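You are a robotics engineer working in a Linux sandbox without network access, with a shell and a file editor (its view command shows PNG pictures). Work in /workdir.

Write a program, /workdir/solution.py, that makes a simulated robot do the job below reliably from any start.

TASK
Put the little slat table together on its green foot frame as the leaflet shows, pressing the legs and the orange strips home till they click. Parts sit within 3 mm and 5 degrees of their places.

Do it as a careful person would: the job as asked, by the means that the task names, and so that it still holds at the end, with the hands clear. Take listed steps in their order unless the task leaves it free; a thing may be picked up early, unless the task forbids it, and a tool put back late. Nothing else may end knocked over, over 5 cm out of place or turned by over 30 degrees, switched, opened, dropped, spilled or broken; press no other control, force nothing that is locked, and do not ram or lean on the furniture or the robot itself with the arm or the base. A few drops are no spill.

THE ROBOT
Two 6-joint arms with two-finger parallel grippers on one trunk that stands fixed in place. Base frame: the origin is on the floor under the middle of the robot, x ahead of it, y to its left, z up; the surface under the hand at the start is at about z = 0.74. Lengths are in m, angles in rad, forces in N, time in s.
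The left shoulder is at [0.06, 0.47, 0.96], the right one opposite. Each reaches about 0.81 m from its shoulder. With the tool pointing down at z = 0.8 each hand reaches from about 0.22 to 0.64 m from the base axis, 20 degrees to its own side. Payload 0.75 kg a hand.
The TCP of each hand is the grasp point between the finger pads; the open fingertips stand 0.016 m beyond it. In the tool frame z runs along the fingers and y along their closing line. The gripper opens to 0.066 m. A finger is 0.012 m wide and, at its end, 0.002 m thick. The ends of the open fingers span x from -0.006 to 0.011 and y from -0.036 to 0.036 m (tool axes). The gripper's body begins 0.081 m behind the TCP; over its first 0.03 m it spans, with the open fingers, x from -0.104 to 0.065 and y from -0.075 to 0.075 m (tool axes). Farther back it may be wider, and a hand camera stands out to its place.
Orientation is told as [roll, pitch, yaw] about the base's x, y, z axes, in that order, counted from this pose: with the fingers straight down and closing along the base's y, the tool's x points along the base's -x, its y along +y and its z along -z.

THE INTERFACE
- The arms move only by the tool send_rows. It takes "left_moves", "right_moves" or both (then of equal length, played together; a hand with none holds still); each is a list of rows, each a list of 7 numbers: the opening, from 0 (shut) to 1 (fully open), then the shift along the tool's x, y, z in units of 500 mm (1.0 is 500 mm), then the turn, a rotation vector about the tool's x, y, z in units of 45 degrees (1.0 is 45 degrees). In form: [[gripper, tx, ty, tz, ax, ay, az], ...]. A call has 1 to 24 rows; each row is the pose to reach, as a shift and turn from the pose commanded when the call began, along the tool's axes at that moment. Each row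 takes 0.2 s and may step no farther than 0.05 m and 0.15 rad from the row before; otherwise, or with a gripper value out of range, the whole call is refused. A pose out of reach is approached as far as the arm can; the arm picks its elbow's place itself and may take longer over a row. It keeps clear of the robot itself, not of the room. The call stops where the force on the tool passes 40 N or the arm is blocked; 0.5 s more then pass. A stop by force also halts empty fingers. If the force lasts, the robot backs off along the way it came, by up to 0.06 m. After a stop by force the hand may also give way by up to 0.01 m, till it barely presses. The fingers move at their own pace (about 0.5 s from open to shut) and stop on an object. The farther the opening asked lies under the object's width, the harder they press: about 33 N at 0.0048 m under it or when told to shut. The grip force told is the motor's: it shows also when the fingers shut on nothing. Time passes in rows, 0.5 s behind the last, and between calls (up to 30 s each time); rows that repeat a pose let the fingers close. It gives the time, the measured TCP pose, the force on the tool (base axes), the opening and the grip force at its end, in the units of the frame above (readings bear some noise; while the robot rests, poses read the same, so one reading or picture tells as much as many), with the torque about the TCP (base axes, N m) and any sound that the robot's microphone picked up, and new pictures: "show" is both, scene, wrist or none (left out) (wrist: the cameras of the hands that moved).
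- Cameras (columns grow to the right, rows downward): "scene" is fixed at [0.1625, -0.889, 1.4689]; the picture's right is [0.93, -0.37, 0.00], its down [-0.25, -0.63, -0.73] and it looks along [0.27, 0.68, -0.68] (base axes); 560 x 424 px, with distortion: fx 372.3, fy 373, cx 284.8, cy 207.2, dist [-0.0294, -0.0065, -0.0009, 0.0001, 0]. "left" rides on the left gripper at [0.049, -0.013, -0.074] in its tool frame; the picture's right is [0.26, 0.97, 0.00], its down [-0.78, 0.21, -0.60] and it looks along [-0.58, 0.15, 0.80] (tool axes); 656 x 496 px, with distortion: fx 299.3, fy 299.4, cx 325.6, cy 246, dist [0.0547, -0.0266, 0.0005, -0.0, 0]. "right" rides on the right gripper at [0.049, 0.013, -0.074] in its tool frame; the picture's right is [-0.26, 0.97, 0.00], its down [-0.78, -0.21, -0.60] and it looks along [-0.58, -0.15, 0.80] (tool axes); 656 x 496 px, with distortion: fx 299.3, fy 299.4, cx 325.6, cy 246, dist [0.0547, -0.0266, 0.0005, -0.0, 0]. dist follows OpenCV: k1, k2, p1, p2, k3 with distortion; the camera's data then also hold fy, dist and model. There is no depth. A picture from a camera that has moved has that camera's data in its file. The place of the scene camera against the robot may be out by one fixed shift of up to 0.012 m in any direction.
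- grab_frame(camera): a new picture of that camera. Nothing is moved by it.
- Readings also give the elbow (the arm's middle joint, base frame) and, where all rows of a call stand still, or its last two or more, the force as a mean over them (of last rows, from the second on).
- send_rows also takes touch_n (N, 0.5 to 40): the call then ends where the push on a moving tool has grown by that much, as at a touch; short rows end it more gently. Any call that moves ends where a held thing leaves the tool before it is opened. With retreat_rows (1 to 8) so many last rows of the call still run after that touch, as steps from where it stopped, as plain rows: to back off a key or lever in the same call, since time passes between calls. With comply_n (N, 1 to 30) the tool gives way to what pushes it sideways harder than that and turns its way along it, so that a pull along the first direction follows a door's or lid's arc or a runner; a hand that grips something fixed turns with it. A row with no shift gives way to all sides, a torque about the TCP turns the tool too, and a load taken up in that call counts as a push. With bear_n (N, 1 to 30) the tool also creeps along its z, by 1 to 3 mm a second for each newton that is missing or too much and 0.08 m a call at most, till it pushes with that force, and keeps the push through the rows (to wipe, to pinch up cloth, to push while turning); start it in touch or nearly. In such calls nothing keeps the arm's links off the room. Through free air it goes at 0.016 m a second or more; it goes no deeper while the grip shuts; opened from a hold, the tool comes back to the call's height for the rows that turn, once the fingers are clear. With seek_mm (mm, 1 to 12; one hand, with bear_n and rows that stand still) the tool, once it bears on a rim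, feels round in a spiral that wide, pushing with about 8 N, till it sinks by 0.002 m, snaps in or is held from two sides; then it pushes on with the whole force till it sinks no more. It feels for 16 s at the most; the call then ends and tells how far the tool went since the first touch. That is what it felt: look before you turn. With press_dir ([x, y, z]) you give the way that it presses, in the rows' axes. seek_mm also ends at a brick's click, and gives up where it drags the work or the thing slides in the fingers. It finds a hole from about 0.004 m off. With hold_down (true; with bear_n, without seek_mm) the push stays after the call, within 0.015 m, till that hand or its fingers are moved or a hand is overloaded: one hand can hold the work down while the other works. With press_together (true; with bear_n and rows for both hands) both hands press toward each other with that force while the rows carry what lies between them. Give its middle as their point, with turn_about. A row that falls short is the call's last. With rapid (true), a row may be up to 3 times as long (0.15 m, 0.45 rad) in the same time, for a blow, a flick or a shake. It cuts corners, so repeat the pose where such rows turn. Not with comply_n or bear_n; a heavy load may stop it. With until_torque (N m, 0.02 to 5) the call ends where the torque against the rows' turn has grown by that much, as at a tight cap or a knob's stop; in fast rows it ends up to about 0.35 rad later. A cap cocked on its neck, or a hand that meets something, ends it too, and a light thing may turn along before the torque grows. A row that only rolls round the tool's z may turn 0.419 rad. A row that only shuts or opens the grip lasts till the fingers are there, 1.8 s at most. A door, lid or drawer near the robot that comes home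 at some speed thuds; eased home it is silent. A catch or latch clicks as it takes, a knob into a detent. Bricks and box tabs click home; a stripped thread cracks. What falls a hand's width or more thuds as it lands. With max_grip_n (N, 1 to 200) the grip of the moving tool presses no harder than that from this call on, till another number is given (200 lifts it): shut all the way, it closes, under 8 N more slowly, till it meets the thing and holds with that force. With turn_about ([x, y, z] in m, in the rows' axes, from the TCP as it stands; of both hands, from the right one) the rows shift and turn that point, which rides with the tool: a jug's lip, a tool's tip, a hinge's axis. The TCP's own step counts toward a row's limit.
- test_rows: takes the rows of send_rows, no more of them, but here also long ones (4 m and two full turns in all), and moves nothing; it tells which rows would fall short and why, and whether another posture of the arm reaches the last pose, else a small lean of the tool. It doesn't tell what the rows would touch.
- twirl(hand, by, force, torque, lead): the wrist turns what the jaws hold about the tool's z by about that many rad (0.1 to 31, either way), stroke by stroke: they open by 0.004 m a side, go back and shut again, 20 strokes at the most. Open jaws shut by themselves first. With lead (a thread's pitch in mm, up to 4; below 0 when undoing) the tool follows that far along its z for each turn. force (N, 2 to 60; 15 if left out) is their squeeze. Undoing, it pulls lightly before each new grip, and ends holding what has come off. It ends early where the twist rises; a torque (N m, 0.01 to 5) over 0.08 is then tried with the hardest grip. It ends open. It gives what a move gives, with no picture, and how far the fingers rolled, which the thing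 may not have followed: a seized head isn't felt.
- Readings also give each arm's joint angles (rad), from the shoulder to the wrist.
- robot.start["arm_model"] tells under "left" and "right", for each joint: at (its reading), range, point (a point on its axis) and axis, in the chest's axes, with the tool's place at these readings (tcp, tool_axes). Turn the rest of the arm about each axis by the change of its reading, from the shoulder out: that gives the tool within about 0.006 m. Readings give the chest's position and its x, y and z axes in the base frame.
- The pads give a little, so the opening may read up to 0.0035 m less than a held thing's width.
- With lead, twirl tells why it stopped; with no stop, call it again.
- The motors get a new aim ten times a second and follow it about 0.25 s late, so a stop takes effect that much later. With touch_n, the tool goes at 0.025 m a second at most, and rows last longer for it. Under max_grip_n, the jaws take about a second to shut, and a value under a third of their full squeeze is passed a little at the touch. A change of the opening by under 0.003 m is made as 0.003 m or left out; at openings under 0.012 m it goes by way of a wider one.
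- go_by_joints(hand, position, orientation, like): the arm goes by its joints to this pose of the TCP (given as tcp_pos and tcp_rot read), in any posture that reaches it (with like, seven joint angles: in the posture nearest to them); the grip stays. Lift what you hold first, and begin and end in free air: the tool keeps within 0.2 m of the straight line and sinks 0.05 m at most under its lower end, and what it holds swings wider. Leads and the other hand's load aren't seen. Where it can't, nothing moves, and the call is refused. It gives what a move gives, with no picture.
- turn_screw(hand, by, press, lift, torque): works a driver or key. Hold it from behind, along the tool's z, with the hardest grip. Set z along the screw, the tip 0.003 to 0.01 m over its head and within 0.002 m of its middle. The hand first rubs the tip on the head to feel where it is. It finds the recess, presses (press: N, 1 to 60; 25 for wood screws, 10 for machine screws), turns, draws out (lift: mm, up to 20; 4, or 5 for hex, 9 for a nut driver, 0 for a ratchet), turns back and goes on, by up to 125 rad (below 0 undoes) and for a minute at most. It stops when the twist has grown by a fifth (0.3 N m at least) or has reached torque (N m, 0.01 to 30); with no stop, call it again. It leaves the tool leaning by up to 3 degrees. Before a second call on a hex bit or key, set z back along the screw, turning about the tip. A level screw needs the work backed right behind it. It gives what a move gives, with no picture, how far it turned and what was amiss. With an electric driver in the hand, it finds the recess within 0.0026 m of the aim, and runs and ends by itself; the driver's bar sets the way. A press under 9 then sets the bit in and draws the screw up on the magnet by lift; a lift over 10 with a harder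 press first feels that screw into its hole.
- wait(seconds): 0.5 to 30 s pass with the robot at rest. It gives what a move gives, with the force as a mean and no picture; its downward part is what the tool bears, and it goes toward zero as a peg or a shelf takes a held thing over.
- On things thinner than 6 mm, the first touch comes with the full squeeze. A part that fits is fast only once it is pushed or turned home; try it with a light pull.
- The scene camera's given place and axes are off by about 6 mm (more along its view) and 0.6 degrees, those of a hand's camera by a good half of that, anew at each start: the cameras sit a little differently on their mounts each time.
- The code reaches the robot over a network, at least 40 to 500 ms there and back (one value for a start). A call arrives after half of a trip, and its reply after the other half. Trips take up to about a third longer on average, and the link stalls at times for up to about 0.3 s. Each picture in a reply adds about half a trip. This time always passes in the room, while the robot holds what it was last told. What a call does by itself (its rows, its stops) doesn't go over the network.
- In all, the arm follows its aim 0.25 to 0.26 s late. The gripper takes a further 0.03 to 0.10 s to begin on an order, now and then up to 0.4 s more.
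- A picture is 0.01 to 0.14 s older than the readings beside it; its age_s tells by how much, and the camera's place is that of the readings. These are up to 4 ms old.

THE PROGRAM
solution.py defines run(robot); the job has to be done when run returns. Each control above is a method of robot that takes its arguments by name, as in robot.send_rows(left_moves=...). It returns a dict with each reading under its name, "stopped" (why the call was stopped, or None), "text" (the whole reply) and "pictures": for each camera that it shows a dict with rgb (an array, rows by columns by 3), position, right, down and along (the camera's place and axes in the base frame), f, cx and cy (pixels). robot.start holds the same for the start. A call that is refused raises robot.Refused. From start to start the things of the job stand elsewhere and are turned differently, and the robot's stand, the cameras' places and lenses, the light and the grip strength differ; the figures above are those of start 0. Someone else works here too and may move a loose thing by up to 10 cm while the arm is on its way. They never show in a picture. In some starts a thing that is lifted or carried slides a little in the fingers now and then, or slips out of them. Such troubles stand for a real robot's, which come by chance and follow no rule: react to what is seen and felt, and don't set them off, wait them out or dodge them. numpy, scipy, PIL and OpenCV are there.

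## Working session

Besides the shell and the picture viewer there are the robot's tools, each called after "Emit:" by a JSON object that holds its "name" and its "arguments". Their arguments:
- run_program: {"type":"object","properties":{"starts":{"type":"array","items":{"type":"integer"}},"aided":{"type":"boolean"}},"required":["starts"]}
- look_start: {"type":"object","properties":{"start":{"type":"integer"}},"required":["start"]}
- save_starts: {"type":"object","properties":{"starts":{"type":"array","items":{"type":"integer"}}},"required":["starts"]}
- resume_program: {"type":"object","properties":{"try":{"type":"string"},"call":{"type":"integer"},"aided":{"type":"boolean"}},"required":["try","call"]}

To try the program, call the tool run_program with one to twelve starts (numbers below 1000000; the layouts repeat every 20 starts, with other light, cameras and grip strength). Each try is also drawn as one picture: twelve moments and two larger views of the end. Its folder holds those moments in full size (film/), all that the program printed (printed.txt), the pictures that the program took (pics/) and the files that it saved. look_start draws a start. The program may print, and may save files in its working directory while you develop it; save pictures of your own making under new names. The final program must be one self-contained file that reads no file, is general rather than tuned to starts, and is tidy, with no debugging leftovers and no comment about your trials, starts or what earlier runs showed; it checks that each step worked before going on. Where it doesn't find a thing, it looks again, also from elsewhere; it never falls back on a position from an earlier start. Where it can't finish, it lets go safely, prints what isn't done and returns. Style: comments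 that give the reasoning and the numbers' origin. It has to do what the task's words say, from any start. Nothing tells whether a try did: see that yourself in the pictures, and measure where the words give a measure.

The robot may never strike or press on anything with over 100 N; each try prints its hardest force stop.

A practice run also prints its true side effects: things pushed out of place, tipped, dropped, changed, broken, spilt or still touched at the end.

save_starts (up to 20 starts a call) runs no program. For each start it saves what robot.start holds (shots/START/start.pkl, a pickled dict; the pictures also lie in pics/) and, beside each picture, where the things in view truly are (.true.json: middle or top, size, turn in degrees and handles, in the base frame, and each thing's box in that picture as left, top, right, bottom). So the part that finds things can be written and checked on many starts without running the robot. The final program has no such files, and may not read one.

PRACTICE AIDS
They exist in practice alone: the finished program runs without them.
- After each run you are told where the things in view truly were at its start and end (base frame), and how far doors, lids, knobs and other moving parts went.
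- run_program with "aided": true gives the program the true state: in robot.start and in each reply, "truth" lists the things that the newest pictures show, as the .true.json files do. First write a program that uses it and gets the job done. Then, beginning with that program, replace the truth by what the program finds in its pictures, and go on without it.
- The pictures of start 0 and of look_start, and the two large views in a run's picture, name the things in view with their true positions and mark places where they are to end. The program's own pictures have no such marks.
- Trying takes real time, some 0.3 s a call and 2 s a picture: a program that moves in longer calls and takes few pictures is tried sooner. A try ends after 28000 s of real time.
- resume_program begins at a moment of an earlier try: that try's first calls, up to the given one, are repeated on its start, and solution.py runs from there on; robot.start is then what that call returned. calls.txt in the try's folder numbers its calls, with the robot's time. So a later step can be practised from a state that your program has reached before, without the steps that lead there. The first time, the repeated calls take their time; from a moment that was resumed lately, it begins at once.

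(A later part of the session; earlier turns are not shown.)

```bash
cd /workdir && cat dev/p/g_job* dev/p/h_run*
```

```text
# ---------------------------------------------------------------- the job

WORK_X, WORK_Y = (0.13, 0.78), (-0.72, 0.68)  # what the arms can reach of the table
# The left hand's x, y, yaw and tilt for a first look round. Four pictures cover its side; two are spare.
SURVEY = ((0.28, 0.46, -15, -10), (0.50, 0.40, 0, 5), (0.40, 0.24, 0, 0), (0.28, 0.18, -15, -10),
          (0.30, 0.32, -45, -15), (0.32, 0.36, -30, -20))
# What to search for. Of things alike in colour the larger come first, as a smaller one fits inside them.
KIT = ((RAILS, 2), (PALE_SLATS, 4), (LEG_HOLDER, 1), (STRIPS, 2), (DARK_SLATS, 2))
# How far off a thing may be before a fit (m and rad): at first sight, once it is known to lie
# level, when it was seen a moment ago, between the fingers, and when it has been let go on its seat.
LOOSE = np.array([0.01] * 3 + [0.03] * 3)
LYING = np.array([4 * MM, 4 * MM, 1.2 * MM, 0.006, 0.006, 0.03])
JUST_SEEN = np.array([1.5 * MM, 1.5 * MM, 0.8 * MM, 0.004, 0.004, 0.007])
IN_HAND = np.array([2 * MM, 0.4 * MM, 1.2 * MM, 0.01, 0.03, 0.01])
LET_GO = np.array([2 * MM, 2 * MM, 4 * MM, 0.03, 0.04, 0.02])
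# Where else to start a fit of a leg or a socket; each start catches what lies within 2.5 mm of it.
ROUND_ABOUT = [(x * MM, y * MM, 0) for x in (-4.5, 0, 4.5) for y in (-4.5, 0, 4.5) if x or y]
SLID_ALONG = [(0, 0, z * MM) for z in range(-27, 10, 3) if z]


def shows_underside(picture, thing):
    """Whether the face that is taken for the top is not: a strip's underside has a dark groove 7 mm
    wide, and a rail's is green where the pegs should be."""
    def colours(y, z):
        points = carry(inverse(picture.arm.camera(picture)) @ thing.place, [(x, y, thing.kind.height + z) for x in PEGS])
        return np.where(picture.shows(points)[:, None], picture.colours(picture.project(points)[None])[0], np.nan)

    log("face", np.nanmedian(brightness(colours(0, 0)) - (brightness(colours(-0.0065, 0)) + brightness(colours(0.0065, 0))) / 2) * 100, np.nanmedian(green(colours(0, 4 * MM))) * 100)
    if thing.kind is STRIPS:
        beside = (brightness(colours(-6.5 * MM, 0)) + brightness(colours(6.5 * MM, 0))) / 2
        return np.nanmedian(beside - brightness(colours(0, 0))) > 0.15
    return thing.kind is RAILS and np.nanmedian(green(colours(0, 4 * MM))) > 0.6


class Job:
    def __init__(self, robot):
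        self.right, self.left = Arm(robot, "right"), Arm(robot, "left")
        self.arms = (self.right, self.left)
        self.at_work = list(self.arms)  # the arms that are not parked
        self.frame = Thing(FOOT)
        self.things = []  # what still lies about
        self.built = []   # (kind, seat) of what has been put on the frame
        self.sightings = []
        self.ground = self.site = None

    def other(self, arm):
        return self.left if arm is self.right else self.right

    def of_kind(self, kind):
        return [thing for thing in self.things if thing.kind is kind]

    def assembly(self):
        """The foot frame and what stands on it, in its frame."""
        return FRAME + [shape for kind, seat in self.built for shape in moved(kind.model, seat)]

    def model_of(self, thing):
        return self.assembly() if thing is self.frame else thing.kind.model

    def obstacles(self, but):
        """For the hand, the growing table is a solid block as soon as it has overhanging parts."""
        if but is self.frame:
            return others(self.things, [])
        table = FINISHED if any(kind is not LEGS for kind, _ in self.built) else self.assembly()
        return others(self.things, [but]) + moved(table, self.frame.place)

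    def clear_for(self, working=None):
        """Only one arm works at a time; the other waits in front of its shoulder."""
        for arm in self.at_work:
            if arm is not working:
                arm.travel(tool_at((0.30, 0.45 * arm.sign, 1.02)))
        self.at_work = [working] if working else []

    # -- getting to know the arms and the table

    def view(self, arm, point, turn=0, tilt=0):
        """A picture of the point from well above, if the arm can take one."""
        for lean, distance in itertools.product((0, 10, 20, -10, 30, -20, 40), (0.31, 0.36, 0.42)):
            goal = arm.viewpoint(point, arm.bearing(point) + turn * DEG, (tilt + lean) * DEG, distance, 16 * DEG)
            if arm.spare(goal) > 0.05 and goal[2, 3] > CRUISE - 0.02:
                self.clear_for(arm)
                arm.travel(goal)
                return [arm.picture()]
        return []

    def sight(self, picture, thing, guess, reach):
        """Fits the thing, free in all six directions. Returns the sighting if it is a clear one."""
        model = self.model_of(thing)
        guess = inverse(picture.arm.camera(picture)) @ guess
        if picture.shows(carry(guess, rim(model))).mean() < 0.5:
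            return []
        fit = fit_model(picture, model, guess, LOOSE * reach / 12, reach)
        clear = min(fit.found.mean(), fit.share()) > 0.45 and fit.found.sum() > 40
        return [(picture.arm, picture, fit, thing)] if clear else []

    def sight_frame(self, picture):
        """Looks for the frame in the whole picture, and improves the calibration with it."""
        top = TopView([picture], WORK_X, (-0.4, 0.4), TABLE + 0.012)
        guess = at(z=TABLE) @ top.find(FRAME, green, 4 * DEG)[1]
        if self.frame.place is not None and guess[:3, 0] @ self.frame.place[:3, 0] < 0:
            guess = guess @ at(yaw=np.pi)
        sighting = self.sight(picture, self.frame, guess, 20)
        if sighting:
            self.frame.place = guess if self.frame.place is None else self.frame.place
            self.sightings += sighting
            calibrate(self.arms, self.sightings)
        return bool(sighting)

    def survey(self, arm):
        """Pictures of the arm's side of the table from 0.4 m above, then of the frame with the wrist
        in three different postures, which show how the joints' readings are off."""
        self.clear_for(arm)
        pictures = []
        for x, y, yaw, tilt in SURVEY:
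            arm.travel(tool_at((x, y * arm.sign, 1.05), yaw * DEG * arm.sign, tilt * DEG))
            pictures.append(arm.picture())
            if len(pictures) >= 4 and arm.find_eye(pictures):
                break
        else:
            raise Trouble(f"the {arm.side} camera does not show its fingers clearly")
        any(map(self.sight_frame, pictures[::-1]))
        for x, y in itertools.product((0.45, 0.33, 0.57), (0.05, -0.08, 0.18)):
            if self.frame.place is None:
                pictures += self.view(arm, (x, y, TABLE))
                self.sight_frame(pictures[-1])
        if self.frame.place is None:
            raise Trouble("the foot frame is nowhere to be seen")
        for turn, tilt in ((-50, 0), (0, 25), (50, 0)):
            for picture in self.view(arm, self.frame.place[:3, 3], turn, tilt):
                pictures.append(picture)
                self.sight_frame(picture)
        return pictures

    def search(self, top, pictures, thing):
        """Tries the likeliest places for the thing till its model fits a picture there."""
        kind = thing.kind
        for _ in range(3):
            score, place = top.find(kind.model, kind.cue)
            if score < 0.3:  # a real part scores 0.5 to 0.9, a drawing on the leaflet about 0.2
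                break
            top.strike_out(place, kind.model)
            place = at(z=kind.level) @ place
            sightings = [found for picture in pictures for found in self.sight(picture, thing, place, 12)]
            log("search", kind.name, round(score, 2), place[:2, 3] * 1000, round(heading(place) / DEG), len(sightings))
            if sightings:
                thing.place = place
                return sightings
        return []

    def find_kit(self, pictures):
        """Searches the pictures for the loose parts. Tells whether all are found."""
        top = TopView(pictures, WORK_X, WORK_Y, TABLE + 0.016)
        log("top", top=top)
        top.strike_out(self.frame.place, FRAME)
        things = [Thing(kind) for kind, count in KIT for _ in range(count)]
        sightings = [sighting for thing in things for sighting in self.search(top, pictures, thing)]
        calibrate(self.arms, self.sightings + sightings)
        log("errors", [arm.errors * 1000 for arm in self.arms])
        self.things = [thing for thing in things if thing.place is not None]
        return len(self.things) == len(things)

    def get_bearings(self):
        self.clear_for()
        pictures = self.survey(self.right) + self.survey(self.left)
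        for xs, ys in (((0.30, 0.48), (0.15, 0.40)), ((0.22, 0.39, 0.58), (0.05, 0.30, 0.55)), ((), ())):
            if self.find_kit(pictures):
                break
            for arm, x, y in itertools.product(self.arms[::-1], xs, ys):
                pictures += self.view(arm, (x, y * arm.sign, TABLE))
        else:
            raise Trouble("not all parts of the kit are to be seen")
        holder, = self.of_kind(LEG_HOLDER)
        self.things += [Thing(LEGS, holder.place @ at(x, 0, LEGS.level - TABLE)) for x in HOLDER_HOLES]
        self.ground = Ground([self.frame, *self.things])
        self.sightings = []
        checkpoint(self)

    def find_again(self, arm, thing):
        """Searches round the place where the thing was last known to be. It may have rolled over."""
        middle, pictures = at(*thing.place[:2, 3], TABLE, arm.bearing(thing.place[:3, 3])), []
        wanted = self.of_kind(LEG_HOLDER)[0] if thing.kind is LEGS else thing
        before, upright = wanted.place, wanted.kind.upright or wanted.kind
        for ahead, aside in ((0, 0), (-0.1, 0), (0.1, 0), (0, 0.15), (0, -0.15), (-0.2, 0), (0.2, 0)):
            point, sightings = carry(middle, (ahead, aside, 0)), []
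            pictures += self.view(arm, point) or self.view(self.other(arm), point)
            for kind in filter(None, (upright, ON_SIDE.get(upright))):
                top = TopView(pictures, WORK_X, WORK_Y, kind.level + 0.012)
                log("top", top=top)
                for other in (self.frame, *self.things):
                    if other is not wanted and other.kind is not LEGS:
                        top.strike_out(other.place, other.kind.model)
                sightings += self.search(top, pictures, wanted if wanted is self.frame else Thing(kind))
            if sightings:
                break
        else:
            raise Trouble(f"the {thing.kind.name} is nowhere to be seen")
        _, picture, fit, found = max(sightings, key=lambda sighting: sighting[2].found.sum() * sighting[2].share())
        log("kinds", [(bool(s[3].kind.upright), int(s[2].found.sum()), round(s[2].share(), 2)) for s in sightings])
        wanted.kind, wanted.place = found.kind, picture.arm.camera(picture) @ fit.pose
        if wanted.kind is STRIPS and shows_underside(picture, wanted):
            wanted.kind = ON_BACK
        place = wanted.place @ at(yaw=np.pi * (wanted.place[:3, 0] @ before[:3, 0] < 0))
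        log("again", wanted.kind.name, "(back)" if wanted.kind is ON_BACK else "(side)" if wanted.kind.upright else "", untwist(place) * 1000, pic=(picture, fit))
        if np.hypot(*place[2, :2]) < 0.05:  # it lies level, on its rest or on the table
            level = min((TABLE, upright.level), key=lambda z: abs(z - place[2, 3]))
            place = at(*place[:2, 3], level, heading(place))
        wanted.place = place
        for leg in self.of_kind(LEGS) if thing.kind is LEGS else ():
            leg.place = place @ inverse(before) @ leg.place

    # -- taking a part and laying it down

    def look_at(self, arm, thing, reaches, sigma):
        """Brings the thing's place up to date; it has to be about where it was."""
        picture = arm.picture()
        camera = arm.camera(picture)
        near = [other for other in self.things if np.linalg.norm(gap(other.place, thing.place)[:2]) < 0.12]
        fit = best_fit(picture, thing.kind.model, inverse(camera) @ thing.place, sigma, reaches,
                       moved(others(near, [thing]), inverse(thing.place)), ROUND_ABOUT if thing.kind is LEGS else ())
        log("look", thing.kind.name, len(fit.found), np.r_[fit.share(), fit.shares()] * 100, untwist(inverse(thing.place) @ camera @ fit.pose) * 1000, pic=(picture, fit))
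        if fit.share() < 0.35 or (thing.kind.span and fit.shares()[:2].min() < 0.15):
            raise Trouble(f"the {thing.kind.name} is not where it was")
        thing.place = camera @ fit.pose
        return picture

    def grasp(self, arm, thing, hold, sigma):
        """Comes at the thing from its top, looking three times on the way, and shuts the fingers on it."""
        def goal(above):
            return thing.place @ at(z=above) @ hold

        kind = thing.kind
        clear = kind.height - carry(hold, PAD)[2] + 0.012  # this much higher, the fingertips pass over it
        arm.travel(goal(max(clear + 0.01, 0.05)))
        self.look_at(arm, thing, (8, 24), sigma)
        arm.glide(goal(clear))
        picture = self.look_at(arm, thing, (4, 12), 1.5 * JUST_SEEN)
        if len(self.at_work) == 2 and shows_underside(picture, thing):
            raise WrongFace(f"the {kind.name} turns its underside to the hand")
        arm.settle(goal(clear), ROUGHLY)
        arm.glide(goal(3 * MM), pace=0.012)
        self.look_at(arm, thing, (4, 12), 1.5 * JUST_SEEN)
        arm.settle(goal(0), CLOSELY)
        arm.grip(0)
        log("gripped", round(arm.width * 1000, 1), arm.miss(goal(0)) * 1000)
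        if not arm.holds(kind.width):
            raise Trouble(f"the fingers did not close on the {kind.name}")
        # The pads centre a part and turn it square to them; it keeps its place and pitch along them.
        held = inverse(arm.tool()) @ thing.place
        thing.held = pose(about_y(np.arctan2(held[0, 2], held[2, 2])), held[:3, 3] * [1, 0, 1])

    def take(self, arm, thing, hold, turn):
        """Picks the thing up."""
        kind, thing.place = thing.kind, thing.place @ at(yaw=turn)
        self.clear_for(arm)
        arm.opening = kind.width + 2 * MARGIN
        self.grasp(arm, thing, hold, LYING)
        # Straight up, except that a part under the platform's edge is first drawn out.
        start = arm.tool()
        overlap = max(0, PLATFORM_EDGE + 0.015 - rim(thing.shapes())[:, 0].min()) if kind is not LEGS else 0
        arm.glide(at(z=0.03) @ start, pace=0.012)
        if overlap:
            arm.glide(at(overlap, 0, 0.04) @ start)

    def release(self, arm, thing, rise):
        """Opens a little, so as not to push the neighbours, and rises."""
        arm.grip(thing.kind.width + (2 * MARGIN if thing.kind in (FOOT, LEGS) else 4 * MM))
        thing.held = None
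        arm.glide(at(z=rise) @ arm.tool())

    def lay_down(self, arm, thing, place):
        def goal(above):
            return at(z=above) @ place @ inverse(thing.held)

        if thing.kind is LEGS:
            # A leg stands only in the holder, whose holes are as narrow as a socket.
< truncated lines 275-328 >
...ty.tool() @ at(z=-0.07))
            self.clear_for(holding)

    def set_right(self, thing):
        """A hand cannot lean far enough to turn a bar over on the table. So the bar is passed to the
        other hand, which holds it on its side, and is taken back by its top."""
        kind, way = thing.kind.upright, self.choose_hold([thing], thing.place)
        if way is None:
            raise Trouble(f"the {kind.name} has rolled out of reach")
        arm, _, first_hold, turn, _ = way
        at_end = np.array([[cost if cost < DETOUR else np.inf] for _, cost in kind.holds])
        spot = self.choose_spot(thing, kind, [at_end + (0 if each is arm else np.inf) for each in self.arms])
        costs = at_end + hold_costs(arm, kind, spot, self.obstacles(thing))
        last_hold, turn_there = np.unravel_index(costs.argmin(), costs.shape)
        self.take(arm, thing, first_hold, turn)
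        self.look_in_hand(arm.picture(), thing, (4, 12, 32))
        untilted = min(ON_SIDE[kind].holds, key=lambda hold: hold[1])[0]
        self.pass_on(arm, thing, np.pi / 2 if thing.kind is ON_BACK else np.pi, ON_SIDE[kind], untilted)
        for roll in (np.pi / 2, -np.pi / 2):
            with suppress(WrongFace):
                self.pass_on(self.other(arm), thing, roll, kind, kind.holds[last_hold][0])
                thing.place = spot @ at(yaw=kind.turns[turn_there])
                return self.lay_down(arm, thing, thing.place)
        raise Trouble(f"the {kind.name}'s top is not to be made out")

    def put_back(self, arm, thing):
        """Lays back what the hand still holds, or else looks where the thing is now."""
        if thing.held is not None and arm.holds(thing.kind.width):
            with suppress(Trouble):
                self.lay_down(arm, thing, thing.place)
                return
        if thing.held is not None and thing.kind is not LEGS:
            thing.place = at(*(arm.tool() @ thing.held)[:2, 3], TABLE, heading(thing.place))
        self.release(arm, thing, 0.03)
        arm.opening = OPENING
        self.find_again(arm, thing)

    def recover(self, arm, thing):
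        """After a mishap, sees to it that the thing lies the right way up at a known place."""
        self.put_back(arm, thing)
        for _ in range(4):
            if thing.kind.upright:
                try:
                    self.set_right(thing)
                except Trouble as trouble:
                    log("TROUBLE", trouble)
                    print(f"Setting a {thing.kind.name} right: {trouble}.")
                    self.put_back(self.at_work[0], thing)
        if thing.kind.upright:
            raise Trouble(f"a {thing.kind.name} has rolled over and could not be set right")

    def shift(self, thing, choose_place):
        """Lays a thing elsewhere on the table."""
        for attempts_left in range(3, -1, -1):
            place = choose_place()
            way = self.choose_hold([thing], place)
            if way is None:
                raise Trouble(f"the {thing.kind.name} cannot be moved")
            arm, _, hold, turn, turn_there = way
            try:
                self.take(arm, thing, hold, turn)
                self.lay_down(arm, thing, place @ at(yaw=turn_there))
                return
            except Trouble as trouble:
                log("TROUBLE", trouble)
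                print(f"Moving the {thing.kind.name}: {trouble}.")
                self.recover(arm, thing)
                if not attempts_left:
                    raise

    def lay_aside(self, thing):
        def choose_place():
            picking = [hold_costs(arm, thing.kind, thing.place, self.obstacles(thing)) for arm in self.arms]
            return self.choose_spot(thing, thing.kind, picking)

        if thing.kind is LEGS:
            raise Trouble("the legs cannot be brought within reach")
        self.shift(thing, choose_place)

    def make_room(self):
        """Moves the foot frame to where both arms can work on it."""
        self.site, in_way = choose_site(self.arms, self.frame, self.things, self.ground)
        log("SITE", self.frame.place[:2, 3] * 1000, heading(self.frame.place) / DEG, self.site[:2, 3] * 1000, heading(self.site) / DEG, [t.kind.name for t in in_way])
        for thing in in_way:
            self.lay_aside(thing)
        if not np.allclose(self.site, self.frame.place):
            self.shift(self.frame, lambda: self.site)
        checkpoint(self)

    # -- putting a part on the frame

    def look_in_hand(self, picture, thing, reaches):
        """A part may have slid along the pads or pivoted between them."""
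        arm, kind = picture.arm, thing.kind
        pivot = at(*carry(inverse(thing.held), PAD - [0, 0, 3 * MM]))
        fit = best_fit(picture, moved(kind.model, inverse(pivot)), inverse(arm.eye) @ thing.held @ pivot,
                       IN_HAND, reaches, shifts=SLID_ALONG if kind is LEGS else ())
        held = arm.eye @ fit.pose @ inverse(pivot)
        log("in hand", kind.name, len(fit.found), np.r_[fit.share(), fit.shares()] * 100, untwist(inverse(thing.held @ pivot) @ held @ pivot) * 1000, pic=(picture, fit))
        if not arm.holds(kind.width):
            raise Trouble(f"the {kind.name} is no longer in the hand")
        if fit.share() > 0.3:
            thing.held = held

    def look_at_base(self, picture, base, model, kind, place, reaches, sigma):
        """Brings up to date the place of what a part is put on. The part, at `place`, hides some of it."""
        camera, before = picture.arm.camera(picture), base.place
        fit = best_fit(picture, model, inverse(camera) @ before, sigma, reaches,
                       moved(kind.model, inverse(before) @ place), ROUND_ABOUT if kind is LEGS else ())
        log("table", len(fit.found), np.r_[fit.share(), fit.shares()] * 100, untwist(inverse(before) @ camera @ fit.pose) * 1000, pic=(picture, fit))
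        if fit.found.sum() < max(10, 0.25 * len(fit.found)):
            raise BaseLost(f"the {base.kind.name} is not where it was")
        base.place = camera @ fit.pose

    def engage(self, arm, thing, base, model, seat):
        """Lowers the held part onto a seat of the base till its holes, or a leg's foot, have gone in."""
        def goal(above, aside=0.0):
            return base.place @ seat @ at(0, aside, kind.entry + above)

        def tool(above, aside=0.0):
            return goal(above, aside) @ inverse(thing.held)

        def measure(reaches=(4, 12), sigma=JUST_SEEN):
            """Part and base are seen in one picture, so that the arm's errors drop out."""
            picture = arm.picture()
            self.look_in_hand(picture, thing, (3, 10, 32))
            self.look_at_base(picture, base, model, kind, arm.tool() @ thing.held, reaches, sigma)

        kind = thing.kind
        fine = np.array([0.7 * MM, 0.6 * MM, 1.2 * MM, 0.012, 0.009, 0.03 if kind is LEGS else 0.005])
        base.place = at(*base.place[:2, 3], TABLE, heading(base.place))
        # A long part would hide its own seat, so the first look is taken from beside it.
        arm.travel(tool(0.022, 0 if kind is LEGS else 0.022 * np.sign(-seat[:3, 1] @ seat[:3, 3])), thing.held)
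        measure((8, 24), LYING)
        for _ in range(4):
            arm.glide(tool(0.014), tool(0.006), pace=0.012)
            arm.settle(goal(4 * MM), 2 * fine, thing.held)
            measure()
            arm.settle(goal(3 * MM), fine, thing.held)
            log("hover", arm.miss(goal(0), thing.held) * 1000)
            for depths in (np.linspace(0, kind.depth, 4), [kind.depth] * 2):
                for depth in depths:
                    arm.nudge(goal(-depth), thing.held, fine, free=False)
                log("engaged", arm.miss(goal(0), thing.held) * 1000, arm.force)
                measure()
                holes = carry(inverse(goal(0)) @ arm.tool() @ thing.held, kind.holes) - kind.holes
                log("holes", holes.ravel() * 1000)
                # An end that has landed beside its hole stays at the height of entry. A strip sinks
                # too little to tell by that, but the pegs' tips guide it in from 2 mm off.
                sunk, aside = -holes[:, 2].max(), np.abs(holes[:, :2]).max()
                if (sunk > 0.35 * kind.depth and aside < 3 * MM) or (kind is STRIPS and aside < 1.3 * MM):
                    return
        raise Trouble(f"the {kind.name} does not go onto its seat")

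    def press_on(self, arm, point, forces):
        """Presses with the shut fingertips on top of something."""
        tilts = np.arange(0, 46, 5) * DEG
        tools = np.array([tool_at(point + TIP * np.sin(tilt) * AXES[2], arm.bearing(point), tilt) @ at(*-PAD)
                          for tilt in tilts])
        costs = reach_costs(arm, tools) + (tilts / (30 * DEG)) ** 2
        if costs.min() == np.inf:
            raise Trouble("the place to press on is out of reach")
        tool = tools[costs.argmin()]
        arm.grip(0)
        arm.glide(at(z=0.03) @ tool, at(z=0.013) @ tool)
        arm.settle(at(z=0.010) @ tool, ROUGHLY)
        arm.glide(at(z=2 * MM) @ tool, pace=0.004, free=False)
        arm.press(PAD, forces)
        arm.glide(at(z=0.03) @ arm.tool())

    def drive_leg_home(self, arm, leg, seat):
        place = self.frame.place @ seat
        home = place @ inverse(leg.held)
        arm.glide(at(z=5 * MM) @ home, at(z=1 * MM) @ home, pace=0.004, free=False)
        arm.press(leg.held[:3, 3], (5, 9, 13, 17))
        if not arm.snapped:
            # The leg slides in the grip at about 19 N. Held by its spigot, its shoulder takes the push.
            arm.grip(LEGS.width + 2 * MARGIN)
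            height = LEG_BODY + 6 * MM + TIP * np.hypot(*arm.tool()[:2, 2])
            on_spigot = at(*carry(place, (0, 0, height)) - carry(arm.tool(), PAD)) @ arm.tool()
            arm.glide(on_spigot, pace=0.012)
            arm.settle(on_spigot, CLOSELY)
            arm.grip(0)
            log("spigot", round(arm.width * 1000, 1))
            for _ in range(2):
                if not arm.snapped:
                    arm.press(PAD, (12, 18, 22, 26, 30, 33))

    def sits(self, arm, thing, seat, proud=3 * MM):
        """Looks whether a part that has been let go lies on its seat, and no more than `proud` above it."""
        arm.grip(thing.kind.width + 0.02)
        picture = arm.picture()
        self.look_at_base(picture, self.frame, self.assembly(), thing.kind, thing.place, (4, 12), JUST_SEEN * 1.5)
        camera, kind, place = arm.camera(picture), thing.kind, self.frame.place @ seat
        fit = best_fit(picture, kind.model, inverse(camera) @ place, LET_GO, (3, 8, 24),
                       moved(self.assembly(), inverse(seat)))
        thing.place = camera @ fit.pose
        off = carry(inverse(place) @ thing.place, kind.holes) - kind.holes
        log("sits", kind.name, len(fit.found), np.r_[fit.share(), fit.shares()] * 100, off.ravel() * 1000, pic=(picture, fit))
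        return fit.share() > 0.4 and (np.abs(off) < [3 * MM, 3 * MM, proud]).all()

    def bring_home(self, arm, thing, seat):
        """Lets go of an engaged part and sees to it that it is right down."""
        if thing.kind is LEGS:
            with suppress(Trouble):  # however the push ends, the leg stands in its socket
                self.drive_leg_home(arm, thing, seat)
            self.release(arm, thing, 0.07)
            return arm.snapped
        self.release(arm, thing, 0.035)
        thing.place = self.frame.place @ seat
        height = thing.kind.height
        if thing.kind is STRIPS:
            if not self.sits(arm, thing, seat, 8 * MM):
                return False
            for x in (0, -0.034, 0.034):
                if not arm.snapped:
                    self.press_on(arm, carry(self.frame.place @ seat, (x, 0, height)), (5, 10, 14, 18, 22, 26, 30))
            return arm.snapped
        if self.sits(arm, thing, seat):
            return True
        # A part that sticks askew on its pegs is helped down at its higher end.
        looking_from = arm.tool()
        points = carry(thing.place, [(x, 0, height) for x in (-0.034, 0.034)])
        self.press_on(arm, points[points[:, 2].argmax()], (3, 6))
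        arm.glide(looking_from)
        return self.sits(arm, thing, seat)

    def mount(self, kind, seat):
        """Puts one part of this kind on its seat."""
        spare_parts = self.of_kind(kind)
        for _ in range(6):
            way = self.choose_hold(spare_parts, self.frame.place @ seat, on_top=kind is not LEGS)
            if way is None:
                self.lay_aside(spare_parts[0])
                continue
            arm, thing, hold, turn, turn_there = way
            try:
                self.take(arm, thing, hold, turn)
                arm.snapped = False
                self.engage(arm, thing, self.frame, self.assembly(), seat @ at(yaw=turn_there))
                thing.place, spare_parts = self.frame.place @ seat @ at(yaw=turn_there), [thing]
                if self.bring_home(arm, thing, seat @ at(yaw=turn_there)):
                    self.things.remove(thing)
                    self.built.append((kind, seat))
                    return
                log("TROUBLE not home")
                print(f"Fitting a {kind.name}: it is not right down on its seat.")
            except Trouble as trouble:
                log("TROUBLE", trouble)
                print(f"Fitting a {kind.name}: {trouble}.")
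                self.recover(arm, thing)
                if isinstance(trouble, BaseLost):
                    self.find_again(arm, self.frame)
        raise Trouble(f"the {kind.name} could not be fitted")

    def build(self):
        for kind, seats in STEPS:
            # The far seats come first, so that the hand need not reach over the near ones.
            shoulder = (self.left if kind in (DARK_SLATS, PALE_SLATS) else self.right).shoulder
            for seat in sorted(seats, key=lambda seat: -np.linalg.norm((self.frame.place @ seat)[:3, 3] - shoulder)):
                if not any(seat is done for _, done in self.built):
                    self.mount(kind, seat)
                    checkpoint(self)

    def stand_down(self):
        for thing in (self.frame, *self.things):
            if thing.held is not None:
                with suppress(Trouble):
                    self.put_back(self.at_work[0], thing)
        with suppress(Trouble):
            self.clear_for()

    def not_done(self):
        counts = [(kind, len(seats) - sum(kind is done for done, _ in self.built)) for kind, seats in STEPS]
        return ", ".join(f"{count} x {kind.name}" for kind, count in counts if count)


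def run(robot):
    job = Job(robot)
    try:
        job.get_bearings()
        job.make_room()
        job.build()
    except Exception as trouble:  # whatever went wrong, the hands are to end empty and clear
        print(f"Giving up: {trouble}. Not fitted: {job.not_done()}.")
        log("GAVE UP", traceback.format_exc()[-600:])
    job.stand_down()
```

```bash
cd /workdir && sed -n 268,335p dev/p/g_job.py; cat dev/p/d_parts.py
```

```text
    def lay_down(self, arm, thing, place):
        def goal(above):
            return at(z=above) @ place @ inverse(thing.held)

        if thing.kind is LEGS:
            # A leg stands only in the holder, whose holes are as narrow as a socket.
            holder, = self.of_kind(LEG_HOLDER)
            local, top = inverse(holder.place) @ place, HOLDER[0].size[2]
            taken = [(inverse(holder.place) @ leg.place)[0, 3] for leg in self.of_kind(LEGS) if leg is not thing]
            x = min(HOLDER_HOLES, key=lambda x: abs(x - local[0, 3]) + sum(abs(x - other) < 0.02 for other in taken))
            self.engage(arm, thing, holder, [*HOLDER, Ring(at(x, 0, top), 0.0087, "hole")],
                        at(x, 0, top - SOCKET_TOP + LEG_SEAT, heading(local)))
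            place = holder.place @ at(x, 0, LEGS.level - TABLE, heading(local))
        else:
            arm.travel(goal(0.03), thing.held)
            self.look_in_hand(arm.picture(), thing, (4, 12, 32))
            arm.glide(goal(0.01))
            arm.settle(at(z=0.006) @ place, ROUGHLY, thing.held)
        arm.glide(goal(-1 * MM), pace=0.005, free=False)
        log("laid", arm.miss(place, thing.held) * 1000)
        lies = arm.tool() @ thing.held
        thing.place = at(*lies[:2, 3], place[2, 3], heading(lies))
        self.release(arm, thing, 0.03)

    def choose_hold(self, things, place, on_top=False):
        """The best way to carry one of the things to the place: arm, thing, hold, and the part's turn
        at either end. On top of the table nothing stands in the hand's way."""
        best = (DETOUR if on_top else np.inf, None)
        for arm, thing in itertools.product(self.arms, things):
            kind, around = thing.kind, self.obstacles(thing)
            picking = hold_costs(arm, kind, thing.place, around if thing.place[2, 3] < TABLE + RAIL_SEAT - 0.01 else [])
            placing = hold_costs(arm, kind, place, [] if on_top else around)
            costs = carry_costs(kind, picking, placing) + (arm not in self.at_work) / 2
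            k = costs.argmin()
            way = (arm, thing, kind.holds[k][0], kind.turns[picking[k].argmin()], kind.turns[placing[k].argmin()])
            best = min(best, (costs[k], way), key=lambda choice: choice[0])
        log("HOLD", things[0].kind.name, round(best[0], 1), *((best[1][0].side, untwist(best[1][2] @ inverse(pose(FINGERS_DOWN)))[[0, 4]] * 1000) if best[1] else ()))
        return best[1]

    def choose_spot(self, thing, kind, picking):
        site = self.frame.place if self.built else self.site
        later = others(self.things, [thing]) + moved(FINISHED, site)
        seats = site @ np.array(dict(STEPS)[kind])
        return choose_spot(self.arms, kind, picking, seats, self.obstacles(thing), later, self.ground)

    def pass_on(self, giver, thing, roll, kind, hold):
        """The other hand takes the bar by its free end, coming from a side that lies `roll` further
        round it. To that hand, the bar is of the given kind."""
        taker, offered = self.other(giver), Thing(kind)
        in_hand = thing.held @ pose(about_x(roll), (0, 0, thing.kind.height / 2)) @ at(z=-kind.height / 2, yaw=np.pi)
        giver.travel(choose_meeting((giver, taker), (inverse(in_hand), hold)) @ inverse(in_hand))
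        offered.place, taker.opening = giver.tool() @ in_hand, kind.width + 4 * MARGIN
        self.at_work, holding = list(self.arms), giver
        try:
            self.grasp(taker, offered, hold, LOOSE)
            thing.kind, thing.held, holding = kind, offered.held, taker
        finally:
            empty = self.other(holding)
            empty.grip(OPENING)
            empty.glide(empty.tool() @ at(z=-0.07))
            self.clear_for(holding)

    def set_right(self, thing):
        """A hand cannot lean far enough to turn a bar over on the table. So the bar is passed to the
        other hand, which holds it on its side, and is taken back by its top."""
        kind, way = thing.kind.upright, self.choose_hold([thing], thing.place)
        if way is None:
# ---------------------------------------------------------------- the kit
# Sizes as measured in close-up pictures. Each part's frame lies in the middle of its underside,
# with x along its length; the foot frame's x runs along its crossbar.

TABLE = 0.74
BAR_X, SOCKET_Y = 0.095, 0.068
PEGS = (np.arange(6) - 2.5) * 0.034
SOCKET_TOP = 0.034
LEG_BODY, SPIGOT = 0.090, 0.012
LEG_SEAT = 0.012
RAIL_SEAT = LEG_SEAT + LEG_BODY
RAIL_BODY, PEG = 0.0146, 0.0134
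SLAT_BODY = 0.008
REST_TOP = TABLE + 0.012

FRAME = [Box(at(), (2 * BAR_X, 0.022, 0.012), "green", 2 * MM)]
for _x in (-BAR_X, BAR_X):
    FRAME.append(Box(at(_x), (0.026, 0.200, 0.012), "green", 2 * MM))
    for _y in (-SOCKET_Y, SOCKET_Y):
        FRAME.append(Post(at(_x, _y, 0.012), 0.012, SOCKET_TOP - 0.012, "black"))
        FRAME.append(Ring(at(_x, _y, SOCKET_TOP), 0.0087, "hole"))
LEG = [Post(at(), 0.008, LEG_BODY, "metal"), Ring(at(z=LEG_BODY), 0.008, "bright"),
       Post(at(z=LEG_BODY), 0.005, SPIGOT, "black", (1.6 * MM, 3.3 * MM))]
RAIL = [Box(at(), (0.204, 0.022, RAIL_BODY), "green")]
RAIL += [Ring(at(x, 0, RAIL_BODY), 0.0058, "hole") for x in (-SOCKET_Y, SOCKET_Y)]
RAIL += [Post(at(x, 0, RAIL_BODY), 0.003, PEG, "", (1.2 * MM, 4 * MM)) for x in PEGS]
RAIL += [Ring(at(x, 0, RAIL_BODY + PEG), 0.0018, "bright") for x in PEGS]
STRIP = [Box(at(), (0.204, 0.018, 0.012), "orange")]
HOLDER = [Box(at(), (0.200, 0.055, 0.026), "pale")]
SLAT_REST = [Box(at(), (0.136, 0.290, 0.012))]
HOLDER_HOLES = (-0.075, -0.025, 0.025, 0.075)


def slat(cue):
    holes = [Ring(at(x, 0, SLAT_BODY), 0.0038, "hole") for x in (-BAR_X, BAR_X)]
    return [Box(at(), (0.240, 0.030, SLAT_BODY), cue), *holes]
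```

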